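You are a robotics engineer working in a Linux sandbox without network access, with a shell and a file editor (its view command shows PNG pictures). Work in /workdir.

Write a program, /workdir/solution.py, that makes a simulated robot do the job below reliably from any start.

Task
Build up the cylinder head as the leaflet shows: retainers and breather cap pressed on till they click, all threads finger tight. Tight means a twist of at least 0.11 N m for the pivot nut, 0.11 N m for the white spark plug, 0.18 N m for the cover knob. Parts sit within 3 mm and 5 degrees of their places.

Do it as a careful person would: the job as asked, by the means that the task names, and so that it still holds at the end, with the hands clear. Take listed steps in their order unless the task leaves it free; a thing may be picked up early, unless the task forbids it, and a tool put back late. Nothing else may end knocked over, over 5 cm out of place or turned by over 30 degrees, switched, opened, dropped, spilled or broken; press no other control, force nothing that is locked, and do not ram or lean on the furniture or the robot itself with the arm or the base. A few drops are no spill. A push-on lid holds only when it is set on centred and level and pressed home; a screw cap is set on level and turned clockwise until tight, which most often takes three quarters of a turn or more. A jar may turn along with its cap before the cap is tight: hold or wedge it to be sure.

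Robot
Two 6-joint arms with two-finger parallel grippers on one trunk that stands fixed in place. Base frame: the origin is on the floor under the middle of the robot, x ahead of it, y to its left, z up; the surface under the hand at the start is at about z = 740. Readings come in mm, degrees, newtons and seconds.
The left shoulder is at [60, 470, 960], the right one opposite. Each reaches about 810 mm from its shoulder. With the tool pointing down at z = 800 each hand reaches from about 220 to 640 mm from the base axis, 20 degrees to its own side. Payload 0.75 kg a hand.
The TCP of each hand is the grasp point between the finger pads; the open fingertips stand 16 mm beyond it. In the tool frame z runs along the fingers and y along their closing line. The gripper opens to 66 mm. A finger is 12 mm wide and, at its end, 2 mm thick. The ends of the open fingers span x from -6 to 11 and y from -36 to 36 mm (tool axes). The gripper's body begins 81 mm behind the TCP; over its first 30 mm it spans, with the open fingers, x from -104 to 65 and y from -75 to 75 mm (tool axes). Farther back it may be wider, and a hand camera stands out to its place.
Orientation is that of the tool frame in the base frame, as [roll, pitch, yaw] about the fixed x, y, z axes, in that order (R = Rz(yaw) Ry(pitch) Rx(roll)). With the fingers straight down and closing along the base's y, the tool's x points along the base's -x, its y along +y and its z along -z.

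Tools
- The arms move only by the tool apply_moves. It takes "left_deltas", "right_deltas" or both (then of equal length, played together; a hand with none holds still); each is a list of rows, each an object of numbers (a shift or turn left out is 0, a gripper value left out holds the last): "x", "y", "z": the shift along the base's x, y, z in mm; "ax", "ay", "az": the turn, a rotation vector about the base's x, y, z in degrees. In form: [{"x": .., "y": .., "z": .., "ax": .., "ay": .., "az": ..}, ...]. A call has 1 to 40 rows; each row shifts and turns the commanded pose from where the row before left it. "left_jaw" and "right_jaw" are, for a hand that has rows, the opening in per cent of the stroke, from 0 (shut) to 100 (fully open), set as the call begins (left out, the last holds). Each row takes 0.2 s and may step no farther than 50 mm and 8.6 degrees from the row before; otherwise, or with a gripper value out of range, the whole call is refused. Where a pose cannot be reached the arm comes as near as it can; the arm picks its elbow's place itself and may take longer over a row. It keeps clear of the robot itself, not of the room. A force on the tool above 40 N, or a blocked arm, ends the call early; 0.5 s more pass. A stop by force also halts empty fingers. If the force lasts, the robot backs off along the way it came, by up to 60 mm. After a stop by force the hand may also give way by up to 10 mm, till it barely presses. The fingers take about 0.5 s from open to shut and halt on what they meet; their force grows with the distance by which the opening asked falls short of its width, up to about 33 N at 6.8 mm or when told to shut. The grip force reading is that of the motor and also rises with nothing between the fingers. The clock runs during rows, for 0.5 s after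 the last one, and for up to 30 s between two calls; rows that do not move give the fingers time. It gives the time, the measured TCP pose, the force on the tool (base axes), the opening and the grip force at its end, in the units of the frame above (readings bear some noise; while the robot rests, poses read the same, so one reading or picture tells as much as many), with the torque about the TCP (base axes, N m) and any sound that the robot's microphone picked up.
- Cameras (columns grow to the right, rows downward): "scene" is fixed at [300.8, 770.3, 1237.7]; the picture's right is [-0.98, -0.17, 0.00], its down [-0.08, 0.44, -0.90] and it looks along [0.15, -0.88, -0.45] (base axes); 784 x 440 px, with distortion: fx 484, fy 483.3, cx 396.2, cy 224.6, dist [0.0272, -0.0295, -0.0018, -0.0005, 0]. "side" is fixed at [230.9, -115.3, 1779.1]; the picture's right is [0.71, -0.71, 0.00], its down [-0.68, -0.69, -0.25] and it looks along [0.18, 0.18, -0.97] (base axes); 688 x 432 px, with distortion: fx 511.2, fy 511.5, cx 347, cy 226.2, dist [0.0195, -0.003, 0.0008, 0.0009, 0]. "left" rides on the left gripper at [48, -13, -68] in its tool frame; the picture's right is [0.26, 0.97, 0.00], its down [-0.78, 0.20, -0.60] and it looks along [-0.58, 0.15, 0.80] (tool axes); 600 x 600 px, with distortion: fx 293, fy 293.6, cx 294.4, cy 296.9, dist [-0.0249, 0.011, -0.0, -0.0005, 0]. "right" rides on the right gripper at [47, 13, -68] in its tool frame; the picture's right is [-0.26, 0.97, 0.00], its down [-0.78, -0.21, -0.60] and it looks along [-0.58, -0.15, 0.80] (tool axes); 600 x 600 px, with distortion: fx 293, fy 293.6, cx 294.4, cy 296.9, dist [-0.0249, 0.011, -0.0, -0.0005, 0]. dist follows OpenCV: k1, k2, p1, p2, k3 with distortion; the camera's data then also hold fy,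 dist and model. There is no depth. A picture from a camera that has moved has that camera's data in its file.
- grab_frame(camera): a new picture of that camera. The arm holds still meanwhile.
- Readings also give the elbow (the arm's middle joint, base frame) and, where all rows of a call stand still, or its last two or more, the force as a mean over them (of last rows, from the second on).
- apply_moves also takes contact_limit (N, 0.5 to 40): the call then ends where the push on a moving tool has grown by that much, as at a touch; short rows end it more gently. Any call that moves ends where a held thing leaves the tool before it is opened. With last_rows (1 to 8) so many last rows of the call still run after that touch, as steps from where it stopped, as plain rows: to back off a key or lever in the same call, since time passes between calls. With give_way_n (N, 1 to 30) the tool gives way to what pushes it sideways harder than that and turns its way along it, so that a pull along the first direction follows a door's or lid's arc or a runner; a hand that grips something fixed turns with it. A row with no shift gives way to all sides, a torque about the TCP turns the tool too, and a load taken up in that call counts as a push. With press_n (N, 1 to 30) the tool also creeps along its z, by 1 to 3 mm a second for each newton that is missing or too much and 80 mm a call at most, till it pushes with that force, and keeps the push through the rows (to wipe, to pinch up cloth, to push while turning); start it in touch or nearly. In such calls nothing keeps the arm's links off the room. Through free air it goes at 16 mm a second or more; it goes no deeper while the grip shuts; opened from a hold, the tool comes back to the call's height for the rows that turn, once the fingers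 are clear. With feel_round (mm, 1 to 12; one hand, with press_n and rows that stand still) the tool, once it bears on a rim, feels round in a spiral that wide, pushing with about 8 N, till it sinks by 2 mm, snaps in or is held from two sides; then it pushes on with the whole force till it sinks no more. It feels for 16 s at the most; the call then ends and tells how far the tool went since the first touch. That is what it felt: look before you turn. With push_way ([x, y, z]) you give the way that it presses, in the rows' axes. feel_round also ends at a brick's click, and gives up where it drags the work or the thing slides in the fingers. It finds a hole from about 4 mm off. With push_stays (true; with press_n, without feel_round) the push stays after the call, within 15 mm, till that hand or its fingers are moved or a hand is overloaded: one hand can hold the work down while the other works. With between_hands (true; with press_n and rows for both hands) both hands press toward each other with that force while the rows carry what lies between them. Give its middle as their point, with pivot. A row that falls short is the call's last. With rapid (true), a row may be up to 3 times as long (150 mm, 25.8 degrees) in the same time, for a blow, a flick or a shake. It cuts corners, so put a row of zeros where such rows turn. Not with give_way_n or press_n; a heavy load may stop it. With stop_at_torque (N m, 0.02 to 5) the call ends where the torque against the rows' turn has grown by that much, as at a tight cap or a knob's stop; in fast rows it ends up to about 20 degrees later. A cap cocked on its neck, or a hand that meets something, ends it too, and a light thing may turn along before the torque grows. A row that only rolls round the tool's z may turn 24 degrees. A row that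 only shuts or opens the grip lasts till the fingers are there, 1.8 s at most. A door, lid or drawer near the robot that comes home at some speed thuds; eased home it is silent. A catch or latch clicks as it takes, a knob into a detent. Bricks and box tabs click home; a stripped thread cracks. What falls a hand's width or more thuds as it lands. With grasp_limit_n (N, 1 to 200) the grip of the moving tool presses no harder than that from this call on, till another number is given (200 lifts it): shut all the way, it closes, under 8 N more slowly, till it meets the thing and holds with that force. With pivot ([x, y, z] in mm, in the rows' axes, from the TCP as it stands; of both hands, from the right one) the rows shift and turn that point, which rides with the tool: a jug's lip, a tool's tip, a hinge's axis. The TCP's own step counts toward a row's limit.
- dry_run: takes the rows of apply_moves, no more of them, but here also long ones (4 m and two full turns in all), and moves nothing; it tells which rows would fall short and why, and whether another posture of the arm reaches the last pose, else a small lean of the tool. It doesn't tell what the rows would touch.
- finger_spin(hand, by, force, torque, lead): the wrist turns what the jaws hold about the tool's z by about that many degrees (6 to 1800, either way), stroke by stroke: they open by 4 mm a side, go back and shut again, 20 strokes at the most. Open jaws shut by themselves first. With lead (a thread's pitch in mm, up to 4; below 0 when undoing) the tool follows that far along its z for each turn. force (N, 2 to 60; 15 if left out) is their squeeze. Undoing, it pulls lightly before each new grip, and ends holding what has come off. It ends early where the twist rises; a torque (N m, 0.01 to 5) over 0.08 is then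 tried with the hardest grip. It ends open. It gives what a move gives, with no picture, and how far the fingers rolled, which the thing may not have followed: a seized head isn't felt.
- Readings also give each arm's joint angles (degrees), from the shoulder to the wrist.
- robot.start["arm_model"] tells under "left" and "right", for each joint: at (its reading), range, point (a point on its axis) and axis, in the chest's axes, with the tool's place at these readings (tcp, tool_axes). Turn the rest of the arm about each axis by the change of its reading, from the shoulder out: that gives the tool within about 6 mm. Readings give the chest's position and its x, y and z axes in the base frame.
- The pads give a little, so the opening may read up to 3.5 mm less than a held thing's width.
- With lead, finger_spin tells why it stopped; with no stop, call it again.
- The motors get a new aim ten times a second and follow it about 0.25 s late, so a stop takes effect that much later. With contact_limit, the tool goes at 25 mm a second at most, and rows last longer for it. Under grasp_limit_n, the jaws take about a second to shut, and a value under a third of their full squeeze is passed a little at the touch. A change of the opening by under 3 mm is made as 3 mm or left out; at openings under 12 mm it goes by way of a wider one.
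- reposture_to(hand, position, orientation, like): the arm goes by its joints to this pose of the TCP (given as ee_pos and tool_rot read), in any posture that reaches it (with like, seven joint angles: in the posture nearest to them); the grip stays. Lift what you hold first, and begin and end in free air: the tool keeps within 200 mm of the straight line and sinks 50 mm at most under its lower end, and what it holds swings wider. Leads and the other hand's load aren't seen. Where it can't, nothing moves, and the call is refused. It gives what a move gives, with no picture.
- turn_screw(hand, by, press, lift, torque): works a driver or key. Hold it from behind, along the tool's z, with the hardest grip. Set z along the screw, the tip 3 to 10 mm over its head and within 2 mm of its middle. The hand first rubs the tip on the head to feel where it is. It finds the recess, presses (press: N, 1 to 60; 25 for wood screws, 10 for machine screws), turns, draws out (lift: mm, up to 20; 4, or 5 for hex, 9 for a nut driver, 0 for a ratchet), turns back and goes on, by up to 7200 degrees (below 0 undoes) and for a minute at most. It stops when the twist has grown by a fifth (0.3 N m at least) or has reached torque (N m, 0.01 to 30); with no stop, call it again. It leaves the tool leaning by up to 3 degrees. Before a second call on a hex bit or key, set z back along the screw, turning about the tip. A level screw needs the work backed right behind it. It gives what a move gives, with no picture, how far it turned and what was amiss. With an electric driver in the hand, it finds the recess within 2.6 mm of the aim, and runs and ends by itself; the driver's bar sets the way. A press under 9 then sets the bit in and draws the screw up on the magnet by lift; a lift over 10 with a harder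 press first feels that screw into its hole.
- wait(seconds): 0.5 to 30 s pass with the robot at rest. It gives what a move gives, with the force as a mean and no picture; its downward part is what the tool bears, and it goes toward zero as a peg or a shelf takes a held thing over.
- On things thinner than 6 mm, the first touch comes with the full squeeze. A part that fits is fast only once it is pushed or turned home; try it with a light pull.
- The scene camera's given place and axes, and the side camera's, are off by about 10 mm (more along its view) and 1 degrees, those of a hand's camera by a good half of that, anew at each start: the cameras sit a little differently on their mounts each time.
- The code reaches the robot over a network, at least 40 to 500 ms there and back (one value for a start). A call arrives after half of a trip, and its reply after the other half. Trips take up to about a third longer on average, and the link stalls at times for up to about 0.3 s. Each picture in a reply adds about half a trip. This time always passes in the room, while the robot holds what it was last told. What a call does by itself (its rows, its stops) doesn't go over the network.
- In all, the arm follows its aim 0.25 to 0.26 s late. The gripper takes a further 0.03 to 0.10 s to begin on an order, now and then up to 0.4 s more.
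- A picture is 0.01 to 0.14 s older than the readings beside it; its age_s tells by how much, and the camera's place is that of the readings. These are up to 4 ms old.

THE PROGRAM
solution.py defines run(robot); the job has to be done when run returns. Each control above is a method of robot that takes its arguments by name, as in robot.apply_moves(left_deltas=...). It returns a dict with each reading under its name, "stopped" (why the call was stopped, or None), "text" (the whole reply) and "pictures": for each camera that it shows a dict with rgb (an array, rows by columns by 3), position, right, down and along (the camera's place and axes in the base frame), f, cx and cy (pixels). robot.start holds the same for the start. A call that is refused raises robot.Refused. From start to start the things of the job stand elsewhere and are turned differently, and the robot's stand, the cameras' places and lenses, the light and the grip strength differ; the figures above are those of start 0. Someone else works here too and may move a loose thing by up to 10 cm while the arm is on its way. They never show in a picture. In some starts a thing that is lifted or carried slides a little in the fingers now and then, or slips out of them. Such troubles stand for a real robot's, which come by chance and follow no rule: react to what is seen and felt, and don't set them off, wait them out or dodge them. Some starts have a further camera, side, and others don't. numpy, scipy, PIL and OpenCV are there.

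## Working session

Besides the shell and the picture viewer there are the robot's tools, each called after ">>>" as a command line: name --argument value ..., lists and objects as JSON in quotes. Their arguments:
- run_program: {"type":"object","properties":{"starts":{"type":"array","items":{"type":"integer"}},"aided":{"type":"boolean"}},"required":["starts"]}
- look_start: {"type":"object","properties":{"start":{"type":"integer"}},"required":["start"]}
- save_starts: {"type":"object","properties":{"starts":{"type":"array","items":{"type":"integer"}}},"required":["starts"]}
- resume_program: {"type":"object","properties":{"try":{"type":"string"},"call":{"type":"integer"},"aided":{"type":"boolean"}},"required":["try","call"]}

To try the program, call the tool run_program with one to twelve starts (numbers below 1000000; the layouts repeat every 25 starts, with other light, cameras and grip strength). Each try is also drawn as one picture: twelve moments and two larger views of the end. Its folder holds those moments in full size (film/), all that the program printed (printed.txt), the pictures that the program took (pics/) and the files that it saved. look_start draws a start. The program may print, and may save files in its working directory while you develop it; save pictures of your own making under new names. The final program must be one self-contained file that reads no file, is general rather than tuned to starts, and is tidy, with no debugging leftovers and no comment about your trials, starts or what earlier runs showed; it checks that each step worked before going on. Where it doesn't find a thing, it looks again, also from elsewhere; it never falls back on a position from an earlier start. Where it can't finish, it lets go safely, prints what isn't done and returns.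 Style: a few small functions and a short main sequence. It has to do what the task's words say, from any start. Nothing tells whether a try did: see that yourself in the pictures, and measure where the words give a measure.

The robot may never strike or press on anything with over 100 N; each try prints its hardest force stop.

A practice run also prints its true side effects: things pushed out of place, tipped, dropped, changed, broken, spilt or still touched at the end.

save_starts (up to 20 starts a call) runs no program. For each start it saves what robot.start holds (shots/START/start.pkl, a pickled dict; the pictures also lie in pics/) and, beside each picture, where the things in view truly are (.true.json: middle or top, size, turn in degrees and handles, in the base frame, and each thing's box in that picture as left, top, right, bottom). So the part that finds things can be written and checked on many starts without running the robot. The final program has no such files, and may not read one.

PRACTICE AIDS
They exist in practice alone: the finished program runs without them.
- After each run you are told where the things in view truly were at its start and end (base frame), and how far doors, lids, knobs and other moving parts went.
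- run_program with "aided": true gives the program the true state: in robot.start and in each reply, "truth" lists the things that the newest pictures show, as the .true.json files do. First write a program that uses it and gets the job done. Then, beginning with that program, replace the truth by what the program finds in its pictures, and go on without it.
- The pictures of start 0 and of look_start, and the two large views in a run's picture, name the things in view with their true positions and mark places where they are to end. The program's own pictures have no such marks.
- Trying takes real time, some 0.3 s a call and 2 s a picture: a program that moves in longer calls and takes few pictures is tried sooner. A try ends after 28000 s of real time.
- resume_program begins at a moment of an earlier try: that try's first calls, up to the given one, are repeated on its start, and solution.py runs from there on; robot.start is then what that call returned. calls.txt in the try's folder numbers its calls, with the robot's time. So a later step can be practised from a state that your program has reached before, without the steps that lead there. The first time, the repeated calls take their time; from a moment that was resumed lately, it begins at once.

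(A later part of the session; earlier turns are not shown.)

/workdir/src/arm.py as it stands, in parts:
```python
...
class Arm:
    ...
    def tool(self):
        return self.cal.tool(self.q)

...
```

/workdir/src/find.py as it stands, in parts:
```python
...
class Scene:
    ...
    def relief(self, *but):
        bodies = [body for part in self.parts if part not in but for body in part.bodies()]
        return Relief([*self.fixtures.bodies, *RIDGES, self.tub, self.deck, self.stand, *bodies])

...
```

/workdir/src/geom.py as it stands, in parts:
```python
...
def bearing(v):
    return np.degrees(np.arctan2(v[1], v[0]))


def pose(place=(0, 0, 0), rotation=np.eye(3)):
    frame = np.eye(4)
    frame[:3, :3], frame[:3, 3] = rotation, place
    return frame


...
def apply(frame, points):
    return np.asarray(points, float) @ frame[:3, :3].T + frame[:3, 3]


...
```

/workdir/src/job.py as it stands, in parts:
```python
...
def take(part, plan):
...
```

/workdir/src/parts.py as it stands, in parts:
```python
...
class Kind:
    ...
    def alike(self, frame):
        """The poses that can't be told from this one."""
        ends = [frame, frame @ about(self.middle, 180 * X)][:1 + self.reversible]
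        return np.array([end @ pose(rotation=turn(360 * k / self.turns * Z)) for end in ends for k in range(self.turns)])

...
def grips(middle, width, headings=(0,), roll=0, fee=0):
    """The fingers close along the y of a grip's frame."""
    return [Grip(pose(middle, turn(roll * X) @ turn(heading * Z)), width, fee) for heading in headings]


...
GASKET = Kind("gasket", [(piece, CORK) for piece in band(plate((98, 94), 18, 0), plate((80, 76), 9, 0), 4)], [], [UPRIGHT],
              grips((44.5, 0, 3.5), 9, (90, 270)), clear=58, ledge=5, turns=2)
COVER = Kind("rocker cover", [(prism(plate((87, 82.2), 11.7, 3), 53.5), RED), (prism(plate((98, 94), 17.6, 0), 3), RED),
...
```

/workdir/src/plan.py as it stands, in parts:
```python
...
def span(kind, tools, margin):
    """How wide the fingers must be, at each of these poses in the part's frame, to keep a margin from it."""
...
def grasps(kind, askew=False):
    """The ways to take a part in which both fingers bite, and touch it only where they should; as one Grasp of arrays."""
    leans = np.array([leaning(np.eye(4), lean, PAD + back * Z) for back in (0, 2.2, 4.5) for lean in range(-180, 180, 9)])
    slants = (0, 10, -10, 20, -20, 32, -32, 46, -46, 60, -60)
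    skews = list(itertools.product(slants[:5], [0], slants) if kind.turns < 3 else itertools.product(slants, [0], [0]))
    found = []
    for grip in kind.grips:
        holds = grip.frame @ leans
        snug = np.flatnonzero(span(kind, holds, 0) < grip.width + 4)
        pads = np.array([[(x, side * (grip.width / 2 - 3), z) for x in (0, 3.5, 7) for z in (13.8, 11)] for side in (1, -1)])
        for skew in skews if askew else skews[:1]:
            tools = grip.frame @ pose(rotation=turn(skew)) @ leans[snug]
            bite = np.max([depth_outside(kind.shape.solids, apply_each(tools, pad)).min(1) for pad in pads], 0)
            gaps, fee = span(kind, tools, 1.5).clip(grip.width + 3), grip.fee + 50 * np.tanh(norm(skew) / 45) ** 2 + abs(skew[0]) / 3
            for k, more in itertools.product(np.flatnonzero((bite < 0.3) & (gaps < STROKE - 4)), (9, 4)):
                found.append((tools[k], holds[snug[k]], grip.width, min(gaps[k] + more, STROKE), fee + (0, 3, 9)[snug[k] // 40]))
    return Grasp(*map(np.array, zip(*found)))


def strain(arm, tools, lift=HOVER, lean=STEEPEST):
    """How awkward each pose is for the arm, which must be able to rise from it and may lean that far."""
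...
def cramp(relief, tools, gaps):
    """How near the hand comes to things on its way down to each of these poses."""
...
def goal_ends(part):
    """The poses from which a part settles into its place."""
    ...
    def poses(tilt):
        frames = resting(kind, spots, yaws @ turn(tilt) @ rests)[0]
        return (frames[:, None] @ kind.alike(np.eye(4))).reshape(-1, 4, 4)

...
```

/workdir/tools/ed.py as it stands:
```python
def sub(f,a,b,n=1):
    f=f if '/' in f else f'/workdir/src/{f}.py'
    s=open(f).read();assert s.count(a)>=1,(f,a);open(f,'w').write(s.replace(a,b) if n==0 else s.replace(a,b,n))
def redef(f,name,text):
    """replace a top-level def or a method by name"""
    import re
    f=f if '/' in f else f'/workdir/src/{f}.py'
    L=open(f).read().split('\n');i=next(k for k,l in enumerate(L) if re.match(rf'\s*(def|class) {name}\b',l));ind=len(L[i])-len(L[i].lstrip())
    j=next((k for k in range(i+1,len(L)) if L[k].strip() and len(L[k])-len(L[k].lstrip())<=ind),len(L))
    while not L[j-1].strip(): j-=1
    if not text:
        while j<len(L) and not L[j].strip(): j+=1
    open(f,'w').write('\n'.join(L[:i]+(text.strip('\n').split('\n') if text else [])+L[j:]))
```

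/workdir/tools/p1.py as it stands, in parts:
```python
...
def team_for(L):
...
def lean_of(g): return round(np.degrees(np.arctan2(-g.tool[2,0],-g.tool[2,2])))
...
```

```bash
cd /workdir; cat > /tmp/t2.py <<'EOF'
import sys; sys.path[:0]=['/workdir/tools']
from p1 import *
np.set_printoptions(precision=1,suppress=True,linewidth=200)
for L in (0,18,13):
    arms,S,H=team_for(L);part=S.parts[11]
    for p in S.parts[:11]: p.pose=p.goal;p.perched=True
    g=grasps(GASKET);ends=goal_ends(part);R=S.relief(part);R0=S.relief();print(L,H,part.pose[:3,3],bearing(part.pose[:,0]))
    for k in range(len(g.fee)):
        if k%2: continue
        o=[]
        for arm in arms:
            T=ends.poses@g.hold[k];T0=GASKET.alike(part.pose)@g.tool[k]
            o.append(f"{arm.side[0]} give {strain(arm,T,ends.lift,54)} {cramp(R,T,14)} take {strain(arm,T0)} {cramp(R0,T0,g.gap[k])}")
        print(lean_of(Grasp(*[c[k] for c in g])),g.fee[k],g.gap[k].round(),g.hold[k][:3,1].round(),' | '.join(o))
EOF
python3 /tmp/t2.py 2>&1 | head -90
```

```text
0 [505.   0. 750.] [ -74.9 -165.6    8.2] 179.8137755205741
-171 0.0 21.0 [-1.  0.  0.] l give [inf inf] [inf inf] take [inf inf] [inf inf] | r give [inf inf] [inf inf] take [inf inf] [inf inf]
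-162 0.0 21.0 [-1.  0.  0.] l give [inf inf] [inf inf] take [inf inf] [inf inf] | r give [inf inf] [inf inf] take [inf inf] [inf inf]
-153 0.0 21.0 [-1.  0.  0.] l give [inf inf] [inf inf] take [inf inf] [inf inf] | r give [inf inf] [inf inf] take [inf inf] [inf inf]
-144 0.0 21.0 [-1.  0.  0.] l give [inf inf] [inf inf] take [inf inf] [inf inf] | r give [inf inf] [inf inf] take [inf inf] [inf inf]
-135 0.0 21.0 [-1.  0.  0.] l give [inf inf] [inf inf] take [inf inf] [inf inf] | r give [inf inf] [inf inf] take [inf inf] [inf inf]
-126 0.0 21.0 [-1.  0.  0.] l give [inf inf] [inf inf] take [inf inf] [inf inf] | r give [inf inf] [inf inf] take [inf inf] [inf inf]
-117 0.0 26.0 [-1.  0.  0.] l give [inf inf] [inf inf] take [inf inf] [inf inf] | r give [inf inf] [inf inf] take [inf inf] [inf inf]
-54 0.0 21.0 [-1.  0.  0.] l give [inf inf] [inf inf] take [inf inf] [inf inf] | r give [inf inf] [inf inf] take [9.6 inf] [inf inf]
-45 0.0 21.0 [-1.  0.  0.] l give [8.6 inf] [inf inf] take [inf inf] [inf inf] | r give [inf 7.8] [inf inf] take [8.2 inf] [inf inf]
-36 0.0 21.0 [-1.  0.  0.] l give [11.5  inf] [inf inf] take [inf inf] [inf inf] | r give [inf 6.8] [inf inf] take [7.6 inf] [inf inf]
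-27 0.0 21.0 [-1.  0.  0.] l give [inf inf] [inf inf] take [inf inf] [inf inf] | r give [inf inf] [inf inf] take [6.6 5.8] [inf inf]
-18 0.0 21.0 [-1.  0.  0.] l give [inf inf] [inf inf] take [inf inf] [2.3 inf] | r give [inf inf] [inf inf] take [4.6 3.6] [2.3 inf]
-9 0.0 21.0 [-1.  0.  0.] l give [inf inf] [inf inf] take [inf inf] [2.2 inf] | r give [inf inf] [inf inf] take [3.3 2. ] [2.2 inf]
0 0.0 21.0 [-1.  0.  0.] l give [inf inf] [43.8 13.8] take [inf inf] [2.2 3. ] | r give [inf inf] [43.8 13.8] take [3.1 1.5] [2.2 3. ]
9 0.0 21.0 [-1.  0.  0.] l give [inf inf] [43.8 17.9] take [inf inf] [2.2 2.2] | r give [inf inf] [43.8 17.9] take [3.5 1.8] [2.2 2.2]
18 0.0 21.0 [-1.  0.  0.] l give [inf inf] [inf inf] take [inf inf] [2.2 2.2] | r give [inf inf] [inf inf] take [4.3 2.6] [2.2 2.2]
27 0.0 21.0 [-1.  0.  0.] l give [inf inf] [inf inf] take [inf inf] [2.2 2.5] | r give [inf inf] [inf inf] take [5.5 4. ] [2.2 2.5]
36 0.0 21.0 [-1.  0.  0.] l give [inf 5.7] [inf inf] take [inf inf] [2.2 6.5] | r give [inf inf] [inf inf] take [6.9 5.8] [2.2 6.5]
45 0.0 21.0 [-1.  0.  0.] l give [inf  7.] [inf inf] take [inf inf] [ 3. inf] | r give [7.4 inf] [inf inf] take [8.7 8.1] [ 3. inf]
54 0.0 21.0 [-1.  0.  0.] l give [inf inf] [inf inf] take [inf inf] [ 3. inf] | r give [inf inf] [inf inf] take [ inf 10.7] [ 3. inf]
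63 0.0 21.0 [-1.  0.  0.] l give [inf inf] [inf inf] take [inf inf] [16.9  inf] | r give [inf inf] [inf inf] take [inf inf] [16.9  inf]
135 0.0 21.0 [-1.  0.  0.] l give [inf inf] [inf inf] take [inf inf] [inf inf] | r give [inf inf] [inf inf] take [inf inf] [inf inf]
144 0.0 21.0 [-1.  0.  0.] l give [inf inf] [inf inf] take [inf inf] [inf inf] | r give [inf inf] [inf inf] take [inf inf] [inf inf]
153 0.0 21.0 [-1.  0.  0.] l give [inf inf] [inf inf] take [inf inf] [inf inf] | r give [inf inf] [inf inf] take [inf inf] [inf inf]
162 0.0 21.0 [-1.  0.  0.] l give [inf inf] [inf inf] take [inf inf] [inf inf] | r give [inf inf] [inf inf] take [inf inf] [inf inf]
171 0.0 21.0 [-1.  0.  0.] l give [inf inf] [inf inf] take [inf inf] [inf inf] | r give [inf inf] [inf inf] take [inf inf] [inf inf]
-180 3.0 21.0 [-1.  0.  0.] l give [inf inf] [inf inf] take [inf inf] [inf inf] | r give [inf inf] [inf inf] take [inf inf] [inf inf]
-171 3.0 21.0 [-1.  0.  0.] l give [inf inf] [inf inf] take [inf inf] [inf inf] | r give [inf inf] [inf inf] take [inf inf] [inf inf]
-162 3.0 21.0 [-1.  0.  0.] l give [inf inf] [inf inf] take [inf inf] [inf inf] | r give [inf inf] [inf inf] take [inf inf] [inf inf]
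-153 3.0 21.0 [-1.  0.  0.] l give [inf inf] [inf inf] take [inf inf] [inf inf] | r give [inf inf] [inf inf] take [inf inf] [inf inf]
-144 3.0 21.0 [-1.  0.  0.] l give [inf inf] [inf inf] take [inf inf] [inf inf] | r give [inf inf] [inf inf] take [inf inf] [inf inf]
-135 3.0 21.0 [-1.  0.  0.] l give [inf inf] [inf inf] take [inf inf] [inf inf] | r give [inf inf] [inf inf] take [inf inf] [inf inf]
-126 3.0 21.0 [-1.  0.  0.] l give [inf inf] [inf inf] take [inf inf] [inf inf] | r give [inf inf] [inf inf] take [inf inf] [inf inf]
-117 3.0 21.0 [-1.  0.  0.] l give [inf inf] [inf inf] take [inf inf] [inf inf] | r give [inf inf] [inf inf] take [inf inf] [inf inf]
-54 3.0 21.0 [-1.  0.  0.] l give [inf inf] [inf inf] take [inf inf] [inf inf] | r give [inf inf] [inf inf] take [9.6 inf] [inf inf]
-45 3.0 21.0 [-1.  0.  0.] l give [8.6 inf] [inf inf] take [inf inf] [inf inf] | r give [inf 7.8] [inf inf] take [8.2 inf] [inf inf]
-36 3.0 21.0 [-1.  0.  0.] l give [11.2  inf] [inf inf] take [inf inf] [inf inf] | r give [inf 6.8] [inf inf] take [7.6 inf] [inf inf]
-27 3.0 21.0 [-1.  0.  0.] l give [inf inf] [inf inf] take [inf inf] [inf inf] | r give [inf inf] [inf inf] take [6.5 5.8] [inf inf]
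-18 3.0 21.0 [-1.  0.  0.] l give [inf inf] [inf inf] take [inf inf] [2.2 inf] | r give [inf inf] [inf inf] take [4.6 3.6] [2.2 inf]
-9 3.0 21.0 [-1.  0.  0.] l give [inf inf] [inf inf] take [inf inf] [2.2 inf] | r give [inf inf] [inf inf] take [3.3 2. ] [2.2 inf]
0 3.0 21.0 [-1.  0.  0.] l give [inf inf] [13.5 13.5] take [inf inf] [2.2 3. ] | r give [inf inf] [13.5 13.5] take [3.1 1.5] [2.2 3. ]
9 3.0 21.0 [-1.  0.  0.] l give [inf inf] [43.8 11.1] take [inf inf] [2.2 2.2] | r give [inf inf] [43.8 11.1] take [3.5 1.8] [2.2 2.2]
18 3.0 21.0 [-1.  0.  0.] l give [inf inf] [inf inf] take [inf inf] [2.2 2.2] | r give [inf inf] [inf inf] take [4.3 2.6] [2.2 2.2]
27 3.0 21.0 [-1.  0.  0.] l give [inf inf] [inf inf] take [inf inf] [2.2 2.4] | r give [inf inf] [inf inf] take [5.5 4. ] [2.2 2.4]
36 3.0 21.0 [-1.  0.  0.] l give [inf 5.6] [inf inf] take [inf inf] [2.3 4.8] | r give [inf inf] [inf inf] take [6.9 5.8] [2.3 4.8]
45 3.0 21.0 [-1.  0.  0.] l give [inf  7.] [inf inf] take [inf inf] [ 3. inf] | r give [7.4 inf] [inf inf] take [8.7 8.1] [ 3. inf]
54 3.0 21.0 [-1.  0.  0.] l give [inf inf] [inf inf] take [inf inf] [4.2 inf] | r give [inf inf] [inf inf] take [ inf 10.7] [4.2 inf]
63 3.0 21.0 [-1.  0.  0.] l give [inf inf] [inf inf] take [inf inf] [10.4  inf] | r give [inf inf] [inf inf] take [inf inf] [10.4  inf]
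126 3.0 21.0 [-1.  0.  0.] l give [inf inf] [inf inf] take [inf inf] [inf inf] | r give [inf inf] [inf inf] take [inf inf] [inf inf]
135 3.0 21.0 [-1.  0.  0.] l give [inf inf] [inf inf] take [inf inf] [inf inf] | r give [inf inf] [inf inf] take [inf inf] [inf inf]
144 3.0 21.0 [-1.  0.  0.] l give [inf inf] [inf inf] take [inf inf] [inf inf] | r give [inf inf] [inf inf] take [inf inf] [inf inf]
153 3.0 21.0 [-1.  0.  0.] l give [inf inf] [inf inf] take [inf inf] [inf inf] | r give [inf inf] [inf inf] take [inf inf] [inf inf]
162 3.0 21.0 [-1.  0.  0.] l give [inf inf] [inf inf] take [inf inf] [inf inf] | r give [inf inf] [inf inf] take [inf inf] [inf inf]
171 3.0 21.0 [-1.  0.  0.] l give [inf inf] [inf inf] take [inf inf] [inf inf] | r give [inf inf] [inf inf] take [inf inf] [inf inf]
-180 9.0 21.0 [-1.  0.  0.] l give [inf inf] [inf inf] take [inf inf] [inf inf] | r give [inf inf] [inf inf] take [inf inf] [inf inf]
-171 9.0 21.0 [-1.  0.  0.] l give [inf inf] [inf inf] take [inf inf] [inf inf] | r give [inf inf] [inf inf] take [inf inf] [inf inf]
-162 9.0 21.0 [-1.  0.  0.] l give [inf inf] [inf inf] take [inf inf] [inf inf] | r give [inf inf] [inf inf] take [inf inf] [inf inf]
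-153 9.0 21.0 [-1.  0.  0.] l give [inf inf] [inf inf] take [inf inf] [inf inf] | r give [inf inf] [inf inf] take [inf inf] [inf inf]
-144 9.0 21.0 [-1.  0.  0.] l give [inf inf] [inf inf] take [inf inf] [inf inf] | r give [inf inf] [inf inf] take [inf inf] [inf inf]
-135 9.0 21.0 [-1.  0.  0.] l give [inf inf] [inf inf] take [inf inf] [inf inf] | r give [inf inf] [inf inf] take [inf inf] [inf inf]
-126 9.0 21.0 [-1.  0.  0.] l give [inf inf] [inf inf] take [inf inf] [inf inf] | r give [inf inf] [inf inf] take [inf inf] [inf inf]
-117 9.0 21.0 [-1.  0.  0.] l give [inf inf] [inf inf] take [inf inf] [inf inf] | r give [inf inf] [inf inf] take [inf inf] [inf inf]
-54 9.0 21.0 [-1.  0.  0.] l give [inf inf] [inf inf] take [inf inf] [inf inf] | r give [inf inf] [inf inf] take [9.6 inf] [inf inf]
-45 9.0 21.0 [-1.  0.  0.] l give [8.5 inf] [inf inf] take [inf inf] [inf inf] | r give [inf 7.8] [inf inf] take [8.2 inf] [inf inf]
-36 9.0 21.0 [-1.  0.  0.] l give [10.9  inf] [inf inf] take [inf inf] [inf inf] | r give [inf 6.8] [inf inf] take [7.6 inf] [inf inf]
-27 9.0 21.0 [-1.  0.  0.] l give [inf inf] [inf inf] take [inf inf] [6.8 inf] | r give [inf inf] [inf inf] take [6.5 5.8] [6.8 inf]
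-18 9.0 21.0 [-1.  0.  0.] l give [inf inf] [inf inf] take [inf inf] [2.2 inf] | r give [inf inf] [inf inf] take [4.6 3.6] [2.2 inf]
-9 9.0 21.0 [-1.  0.  0.] l give [inf inf] [ inf 28.8] take [inf inf] [2.2 inf] | r give [inf inf] [ inf 28.8] take [3.3 2. ] [2.2 inf]
0 9.0 21.0 [-1.  0.  0.] l give [inf inf] [5.8 3.1] take [inf inf] [2.1 2.8] | r give [inf inf] [5.8 3.1] take [3.1 1.5] [2.1 2.8]
9 9.0 21.0 [-1.  0.  0.] l give [inf inf] [6.9 4.2] take [inf inf] [2.2 2.2] | r give [inf inf] [6.9 4.2] take [3.5 1.8] [2.2 2.2]
18 9.0 21.0 [-1.  0.  0.] l give [inf inf] [inf inf] take [inf inf] [2.2 2.2] | r give [inf inf] [inf inf] take [4.3 2.6] [2.2 2.2]
27 9.0 21.0 [-1.  0.  0.] l give [inf inf] [inf inf] take [inf inf] [2.2 2.3] | r give [inf inf] [inf inf] take [5.5 4. ] [2.2 2.3]
36 9.0 21.0 [-1.  0.  0.] l give [inf 5.6] [inf inf] take [inf inf] [2.3 4.2] | r give [inf inf] [inf inf] take [6.9 5.8] [2.3 4.2]
45 9.0 21.0 [-1.  0.  0.] l give [inf  7.] [inf inf] take [inf inf] [ 3. inf] | r give [7.3 inf] [inf inf] take [8.7 8.1] [ 3. inf]
54 9.0 21.0 [-1.  0.  0.] l give [inf inf] [inf inf] take [inf inf] [4.2 inf] | r give [inf inf] [inf inf] take [ inf 10.7] [4.2 inf]
63 9.0 21.0 [-1.  0.  0.] l give [inf inf] [inf inf] take [inf inf] [inf inf] | r give [inf inf] [inf inf] take [inf inf] [inf inf]
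126 9.0 21.0 [-1.  0.  0.] l give [inf inf] [inf inf] take [inf inf] [inf inf] | r give [inf inf] [inf inf] take [inf inf] [inf inf]
135 9.0 21.0 [-1.  0.  0.] l give [inf inf] [inf inf] take [inf inf] [inf inf] | r give [inf inf] [inf inf] take [inf inf] [inf inf]
144 9.0 21.0 [-1.  0.  0.] l give [inf inf] [inf inf] take [inf inf] [inf inf] | r give [inf inf] [inf inf] take [inf inf] [inf inf]
153 9.0 21.0 [-1.  0.  0.] l give [inf inf] [inf inf] take [inf inf] [inf inf] | r give [inf inf] [inf inf] take [inf inf] [inf inf]
162 9.0 21.0 [-1.  0.  0.] l give [inf inf] [inf inf] take [inf inf] [inf inf] | r give [inf inf] [inf inf] take [inf inf] [inf inf]
171 9.0 21.0 [-1.  0.  0.] l give [inf inf] [inf inf] take [inf inf] [inf inf] | r give [inf inf] [inf inf] take [inf inf] [inf inf]
-171 0.0 21.0 [ 1. -0.  0.] l give [inf inf] [inf inf] take [inf inf] [inf inf] | r give [inf inf] [inf inf] take [inf inf] [inf inf]
-162 0.0 21.0 [ 1. -0.  0.] l give [inf inf] [inf inf] take [inf inf] [inf inf] | r give [inf inf] [inf inf] take [inf inf] [inf inf]
-153 0.0 21.0 [ 1. -0.  0.] l give [inf inf] [inf inf] take [inf inf] [inf inf] | r give [inf inf] [inf inf] take [inf inf] [inf inf]
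-144 0.0 21.0 [ 1. -0.  0.] l give [inf inf] [inf inf] take [inf inf] [inf inf] | r give [inf inf] [inf inf] take [inf inf] [inf inf]
-135 0.0 21.0 [ 1. -0.  0.] l give [inf inf] [inf inf] take [inf inf] [inf inf] | r give [inf inf] [inf inf] take [inf inf] [inf inf]
-126 0.0 21.0 [ 1. -0.  0.] l give [inf inf] [inf inf] take [inf inf] [inf inf] | r give [inf inf] [inf inf] take [inf inf] [inf inf]
-117 0.0 21.0 [ 1. -0.  0.] l give [inf inf] [inf inf] take [inf inf] [inf inf] | r give [inf inf] [inf inf] take [inf inf] [inf inf]
```

```bash
cd /workdir; awk '$1>=806 && $1<=862' runs/027_start101/log.txt | cut -c1-200 | grep -v near; python3 tools/over.py 027_start101 330 1.2 4 827 828 833n 834n 839n 840n 842n 843n
```

```text
806  tight [-53.8   0.1  81.6] tilt 0.1 yaw 122 0.83 True |true [-54.    0.1 120. ] err [0.2 0.1 0.2] yaw 120 tilt 0
806 == gasket#11 placed=False t=1396 real=2771 cpu=263
806  plan gasket right cost 20 lean -9 w 9 gap 24.983987204259062 final True tilt 9
808  confirm [ -74.8 -165.3    8. ] tilt 0.0 yaw -0 0.51 |true [ -73.3 -165.7   10. ] err [-1.5  0.3  0. ] yaw -1 tilt 0
815   gauge 0.69/1  [ -74.3 -165.5   48.8] tilt 1.5 yaw 1 dhold [0. 0. 0.] [0. 0. 0.] gap 9.6 |true [ -72.3 -165.6   51. ] err [-2.   0.1 -0.2] yaw 0 tilt 2
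815 == gasket#11 placed=False t=1413 real=2796 cpu=268
816   watch left [-13.3 168.5  80.2]
819   gauge 0.83/2  [ 18.2  -2.3 176.1] tilt 7.0 yaw 180 dhold [ 0.  0. -0.] [0. 0. 0.] gap 9.6 |true [ 17.1  -1.4 178. ] err [ 1.  -1.1  0.1] yaw 179 tilt 7
822   gauge 0.78/2  [ 18.8   2.2 164.5] tilt 7.9 yaw 180 dhold [ 0. -0.  0.] [0. 0. 0.] gap 9.6 |true [ 17.    1.6 166. ] err [1.6 0.5 0.5] yaw 179 tilt 8
825   gauge 0.79/2  [ 16.9   0.2 162. ] tilt 7.8 yaw -180 dhold [0. 0. 0.] [0. 0. 0.] gap 9.6 |true [ 15.   -0.5 164. ] err [ 1.7  0.5 -0. ] yaw 179 tilt 7
828   gauge 0.80/2  [ 18.2   1.1 115.5] tilt 7.6 yaw -180 dhold [ 0. -0.  0.] [0. 0. 0.] gap 9.6 |true [ 17.    0.6 117. ] err [1.  0.4 0.4] yaw 179 tilt 7
831   gauge 0.88/2  [ 17.6  -1.4 115.2] tilt 6.9 yaw 179 dhold [ 0. -0.  0.] [0. 0. 0.] gap 9.6 |true [ 17.1  -1.4 117. ] err [ 0.3 -0.1  0.2] yaw 178 tilt 7
834   gauge 0.85/2  [ 18.    0.3 115.8] tilt 6.9 yaw 180 dhold [0. 0. 0.] [0. 0. 0.] gap 9.6 |true [ 17.    0.6 117. ] err [ 0.8 -0.5  0.8] yaw 179 tilt 7
837   gauge 0.88/2  [ 19.    0.7 112.3] tilt 7.1 yaw -180 dhold [0. 0. 0.] [0. 0. 0.] gap 9.6 |true [ 18.    0.6 114. ] err [ 0.8 -0.1  0.3] yaw 179 tilt 7
837   lower 0.5 0 7.38
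840   gauge 0.83/2  [ 17.5   0.9 111.3] tilt 7.0 yaw -180 dhold [-0. -0.  0.] [0. 0. 0.] gap 9.6 |true [ 16.    0.6 113. ] err [1.3 0.1 0.3] yaw 179 tilt 7
840   lower 6.38 2.5 6.59
843   gauge 0.85/2  [ 14.5  -0.7 109.1] tilt 5.2 yaw -179 dhold [-0.  0.  0.] [0. 0. 0.] gap 9.6 |true [ 13.1  -1.5 108. ] err [1.4 0.7 3.1] yaw 179 tilt 6
843   lower 5.59 5.0 6.28
843   caught [-26.1 -38.4 111.1] roll -91.3 F [-1.3, -0.4, 12.2] T [-0.05, -0.14, 0.03] gap 9.6   [ 14.5  -0.7 109.1]
846   gauge 0.83/2  [ 15.    1.1 118.9] tilt 6.7 yaw 180 dhold [ 0.  0. -0.] [0. 0. 0.] gap 9.6 |true [ 15.    1.5 121. ] err [-0.1 -0.6 -0.2] yaw 179 tilt 7
849   gauge 0.87/2  [ 18.8  -1.2 114.1] tilt 6.6 yaw 179 dhold [0. 0. 0.] [0. 0. 0.] gap 9.6 |true [ 18.   -0.4 116. ] err [ 0.6 -0.9  0.1] yaw 178 tilt 7
852   gauge 0.85/2  [ 17.2   2.1 114.8] tilt 6.4 yaw 180 dhold [0. 0. 0.] [0. 0. 0.] gap 9.6 |true [ 15.9   2.6 116. ] err [ 1.1 -0.6  0.8] yaw 179 tilt 7
855   gauge 0.85/2  [ 18.8  -0.4 115.4] tilt 6.4 yaw 179 dhold [-0.  0.  0.] [0. 0. 0.] gap 9.6 |true [ 18.   -0.4 117. ] err [ 0.6 -0.2  0.4] yaw 177 tilt 7
858   gauge 0.84/2  [ 18.    0.7 115.7] tilt 6.1 yaw 179 dhold [0. 0. 0.] [0. 0. 0.] gap 9.6 |true [ 17.    0.6 118. ] err [ 0.8 -0.  -0.3] yaw 178 tilt 6
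861   gauge 0.87/2  [ 18.9   1.  111.4] tilt 6.2 yaw 180 dhold [0. 0. 0.] [0. 0. 0.] gap 9.6 |true [ 18.    1.6 113. ] err [ 0.8 -0.7  0.3] yaw 179 tilt 6
861   lower 0.5 0 7.49
861   caught [-22.3 -37.  112. ] roll -91.2 F [-9.2, -7.1, 12.6] T [0.11, -0.08, 0.06] gap 9.6   [ 18.9   1.  111.4]
```

View /workdir/v/a.png

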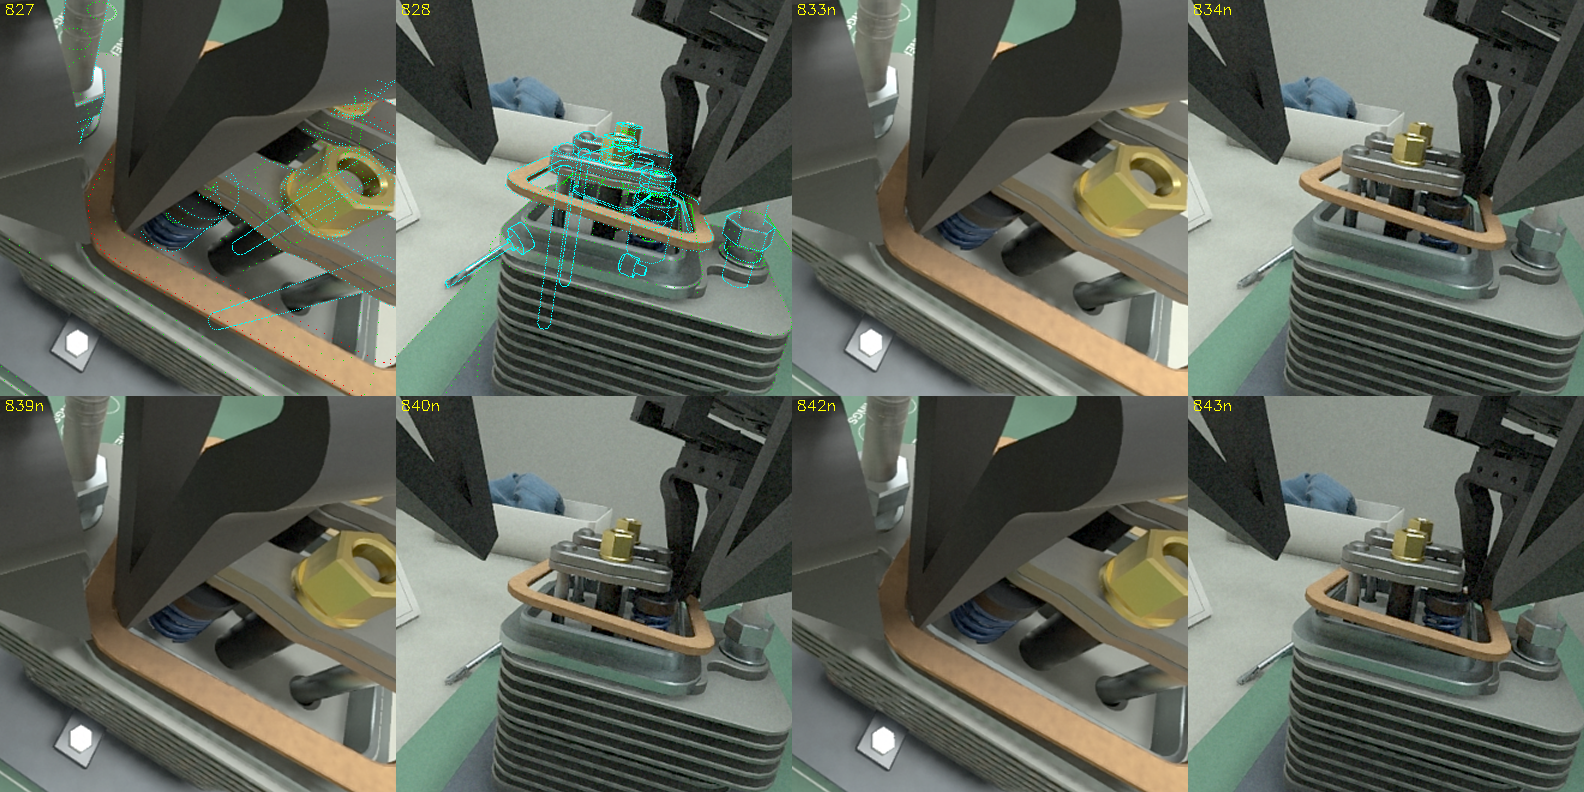

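```bash
cd /workdir; cat > /tmp/e5.py <<'EOF'
import sys; sys.path[:0]=['/workdir/tools']
from ed import *
sub('parts','''              grips((44.5, 0, 3.5), 9, (90, 270)), clear=58''','''              [grip for x, y, heading in ((44.5, 0, 90), (44.5, 25, 90), (44.5, -25, 90), (40.5, 38.5, -45), (40.5, -38.5, 45))
               for grip in grips((x, y, 3.5), 9, (heading, heading + 180), fee=abs(y) / 5)], clear=58''')
EOF
python3 /tmp/e5.py; cat > /tmp/t2.py <<'EOF'
import sys; sys.path[:0]=['/workdir/tools']
from p1 import *
np.set_printoptions(precision=1,suppress=True,linewidth=200)
for L in (0,18,13,8,3,4,1,19):
    arms,S,H=team_for(L);part=S.parts[11]
    for p in S.parts[:11]: p.pose=p.goal;p.perched=True
    g=grasps(GASKET);ends=goal_ends(part);R=S.relief(part);R0=S.relief();print(L,H,part.pose[:3,3],bearing(part.pose[:,0]));o=[]
    for k in range(len(g.fee)):
        for arm in arms:
            T=ends.poses@g.hold[k];T0=GASKET.alike(part.pose)@g.tool[k]
            give=strain(arm,T,ends.lift,54)+cramp(R,T,14);take=(strain(arm,T0)+cramp(R0,T0,g.gap[k])).min()
            if give.min()<np.inf: o.append((give.min()+min(take,40)+g.fee[k],f"{arm.side[0]} at {apply(T[give.argmin()],PAD)} lean {lean_of(Grasp(*[c[k] for c in g]))} fee {g.fee[k]:.0f} give {give.min():.0f} take {take:.0f}"))
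    for c,t in sorted(set(o))[:8:2]: print('   ',round(c),t)
EOF
python3 /tmp/t2.py 2>&1 | head -90
```

```text
0 [505.   0. 750.] [ -74.9 -165.6    8.2] 179.8137755205741
    75 r at [-21.4  36.2 122.1] lean 45 fee 17 give 19 take inf
    84 r at [-22.9 -27.  123.3] lean -27 fee 14 give 57 take 14
    85 l at [-20.9 -36.6 122.5] lean 36 fee 17 give 28 take inf
    85 r at [-23.1 -28.2 122.4] lean 45 fee 14 give 31 take inf
18 [455.   0. 750.] [ -75.  -165.5    8.1] -0.17977171983048557
    57 l at [-23.   27.6 122.9] lean 36 fee 14 give 33 take 9
    59 r at [-23.  -27.6 122.9] lean 36 fee 14 give 33 take 12
    62 r at [-23.1 -28.2 122.4] lean 45 fee 14 give 32 take 17
    76 r at [-21.4  36.2 122.1] lean 45 fee 17 give 19 take inf
13 [455.  50. 750.] [ -75.1 -165.5    8.2] 179.8588602503651
    52 l at [-20.9 -36.6 122.5] lean 36 fee 17 give 28 take 7
    55 r at [-21.4  36.2 122.1] lean 45 fee 17 give 19 take 20
    57 l at [-23.   27.6 122.9] lean 36 fee 14 give 33 take 10
    58 l at [-23.   27.6 122.9] lean 36 fee 14 give 33 take 11
8 [455. -50. 750.] [ -75.  -165.5    8.2] 179.87083843007017
    21 r at [-22.9  -0.7 123.7] lean 9 fee 9 give 8 take 4
    22 r at [-23.3  -0.3 121.5] lean 9 fee 3 give 15 take 4
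    24 r at [ 58.9  -0.7 123.7] lean 9 fee 9 give 11 take 4
    26 r at [-23.7  -0.  119.3] lean 9 fee 0 give 21 take 4
3 [405. 100. 750.] [ -75.1 -165.5    8.2] -0.19107436340847617
    19 l at [-22.8  -0.  123.7] lean 0 fee 9 give 5 take 5
    20 l at [-22.9   0.7 123.7] lean 9 fee 9 give 6 take 5
    21 l at [-23.7  -0.  119.3] lean 0 fee 0 give 16 take 5
    22 l at [-23.7  -0.  119.3] lean 0 fee 0 give 16 take 6
4 [ 505. -150.  750.] [ -75.  -165.6    8.1] 179.80047800732504
    19 r at [-22.8  -0.  123.7] lean 0 fee 9 give 6 take 3
    20 r at [-22.9  -0.7 123.7] lean 9 fee 9 give 6 take 4
    20 r at [-22.8  -0.  123.7] lean 0 fee 9 give 7 take 4
    20 r at [-23.7  -0.  119.3] lean 0 fee 0 give 17 take 4
1 [ 455. -150.  750.] [ -75.1 -165.5    8.2] 179.90869379905976
    18 r at [-22.8  -0.  123.7] lean 0 fee 9 give 5 take 4
    19 r at [-23.7  -0.  119.3] lean 0 fee 0 give 16 take 4
    20 r at [-22.8  -0.  123.7] lean 0 fee 9 give 6 take 4
    20 r at [-22.9  -0.7 123.7] lean 9 fee 9 give 6 take 5
19 [ 455. -250.  750.] [ -75.  -165.6    8.1] 179.88911937171585
    18 r at [-22.8  -0.  123.7] lean 0 fee 9 give 5 take 4
    19 r at [-22.8  -0.  123.7] lean 0 fee 9 give 6 take 4
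    20 r at [-23.7  -0.  119.3] lean 0 fee 0 give 15 take 4
    20 r at [-22.9  -0.7 123.7] lean 9 fee 9 give 6 take 5
```

```bash
cd /workdir; cat > /tmp/e5.py <<'EOF'
import sys; sys.path[:0]=['/workdir/tools']
from ed import *
sub('parts','''((44.5, 0, 90), (44.5, 25, 90), (44.5, -25, 90), (40.5, 38.5, -45), (40.5, -38.5, 45))''','''((44.5, 0, 90), (44.5, 25, 90), (44.5, -25, 90), (40.5, 38.5, -45), (40.5, -38.5, 45), (27, 42.5, 0), (27, -42.5, 0))''')
sub('plan','''            gaps, fee = span(kind, tools, 1.5).clip(grip.width + 3), grip.fee + 50 * np.tanh(norm(skew) / 45) ** 2 + abs(skew[0]) / 3
''','''            gaps = span(kind, tools, 1.5).clip(grip.width + 3)
            fees = grip.fee + 50 * np.tanh(norm(skew) / 45) ** 2 + abs(skew[0]) / 3 + np.take((0, 3, 9), snug // 40) + 12 * (bite + 1).clip(0)
''')
sub('plan','''min(gaps[k] + more, STROKE), fee + (0, 3, 9)[snug[k] // 40]))''','''min(gaps[k] + more, STROKE), fees[k]))''')
EOF
python3 /tmp/e5.py; python3 /tmp/t2.py 2>&1 | head -90
```

```text
0 [505.   0. 750.] [ -74.9 -165.6    8.2] 179.8137755205741
    43 r at [ -7.8 -42.5 117.8] lean 45 fee 12 give 18 take 13
    48 r at [ -8.4 -42.5 120.1] lean 36 fee 20 give 17 take 10
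    49 r at [ -9.  -42.5 119.7] lean 45 fee 18 give 18 take 13
    52 r at [ -8.4 -42.5 120.1] lean -36 fee 20 give 20 take 12
18 [455.   0. 750.] [ -75.  -165.5    8.1] -0.17977171983048557
    44 r at [ -7.8 -42.5 117.8] lean 45 fee 12 give 19 take 14
    44 r at [ -7.8  42.5 117.8] lean 45 fee 12 give 21 take 11
    48 r at [ -8.4 -42.5 120.1] lean 36 fee 20 give 17 take 10
    50 r at [ -9.   42.5 119.7] lean 45 fee 18 give 21 take 11
13 [455.  50. 750.] [ -75.1 -165.5    8.2] 179.8588602503651
    41 l at [ -7.8  42.5 117.8] lean 45 fee 12 give 19 take 11
    43 r at [ -7.8 -42.5 117.8] lean 45 fee 12 give 19 take 13
    45 l at [ -8.4  42.5 120.1] lean 36 fee 20 give 17 take 8
    46 l at [ -9.   42.5 119.7] lean 45 fee 18 give 19 take 10
8 [455. -50. 750.] [ -75.  -165.5    8.2] 179.87083843007017
    22 r at [-23.3  -0.3 121.5] lean 9 fee 3 give 15 take 4
    26 r at [-23.7  -0.  119.3] lean 9 fee 0 give 21 take 4
    29 r at [-22.9  -0.7 123.7] lean 9 fee 17 give 8 take 4
    32 r at [ 58.9  -0.7 123.7] lean 9 fee 17 give 11 take 4
3 [405. 100. 750.] [ -75.1 -165.5    8.2] -0.19107436340847617
    21 l at [-23.7  -0.  119.3] lean 0 fee 0 give 16 take 5
    22 l at [-23.7  -0.  119.3] lean 0 fee 0 give 16 take 6
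    23 l at [-23.3  -0.  121.5] lean 0 fee 3 give 15 take 5
    25 l at [-23.7  -0.  119.3] lean 0 fee 0 give 17 take 8
4 [ 505. -150.  750.] [ -75.  -165.6    8.1] 179.80047800732504
    20 r at [-23.7  -0.  119.3] lean 0 fee 0 give 17 take 4
    21 r at [-23.7  -0.  119.3] lean 0 fee 0 give 17 take 5
    22 r at [-23.7  -0.  119.3] lean 0 fee 0 give 17 take 4
    23 r at [-23.3  -0.  121.5] lean 0 fee 3 give 16 take 4
1 [ 455. -150.  750.] [ -75.1 -165.5    8.2] 179.90869379905976
    19 r at [-23.7  -0.  119.3] lean 0 fee 0 give 16 take 4
    21 r at [-23.3  -0.3 121.5] lean 9 fee 3 give 13 take 5
    22 r at [-23.3  -0.3 121.5] lean 9 fee 3 give 13 take 6
    22 r at [-23.3  -0.  121.5] lean 0 fee 3 give 15 take 4
19 [ 455. -250.  750.] [ -75.  -165.6    8.1] 179.88911937171585
    20 r at [-23.7  -0.  119.3] lean 0 fee 0 give 15 take 4
    21 r at [-23.3  -0.3 121.5] lean 9 fee 3 give 13 take 5
    21 r at [-23.3   0.3 121.5] lean 9 fee 3 give 14 take 4
    22 r at [-23.7  -0.  119.3] lean 0 fee 0 give 16 take 5
```

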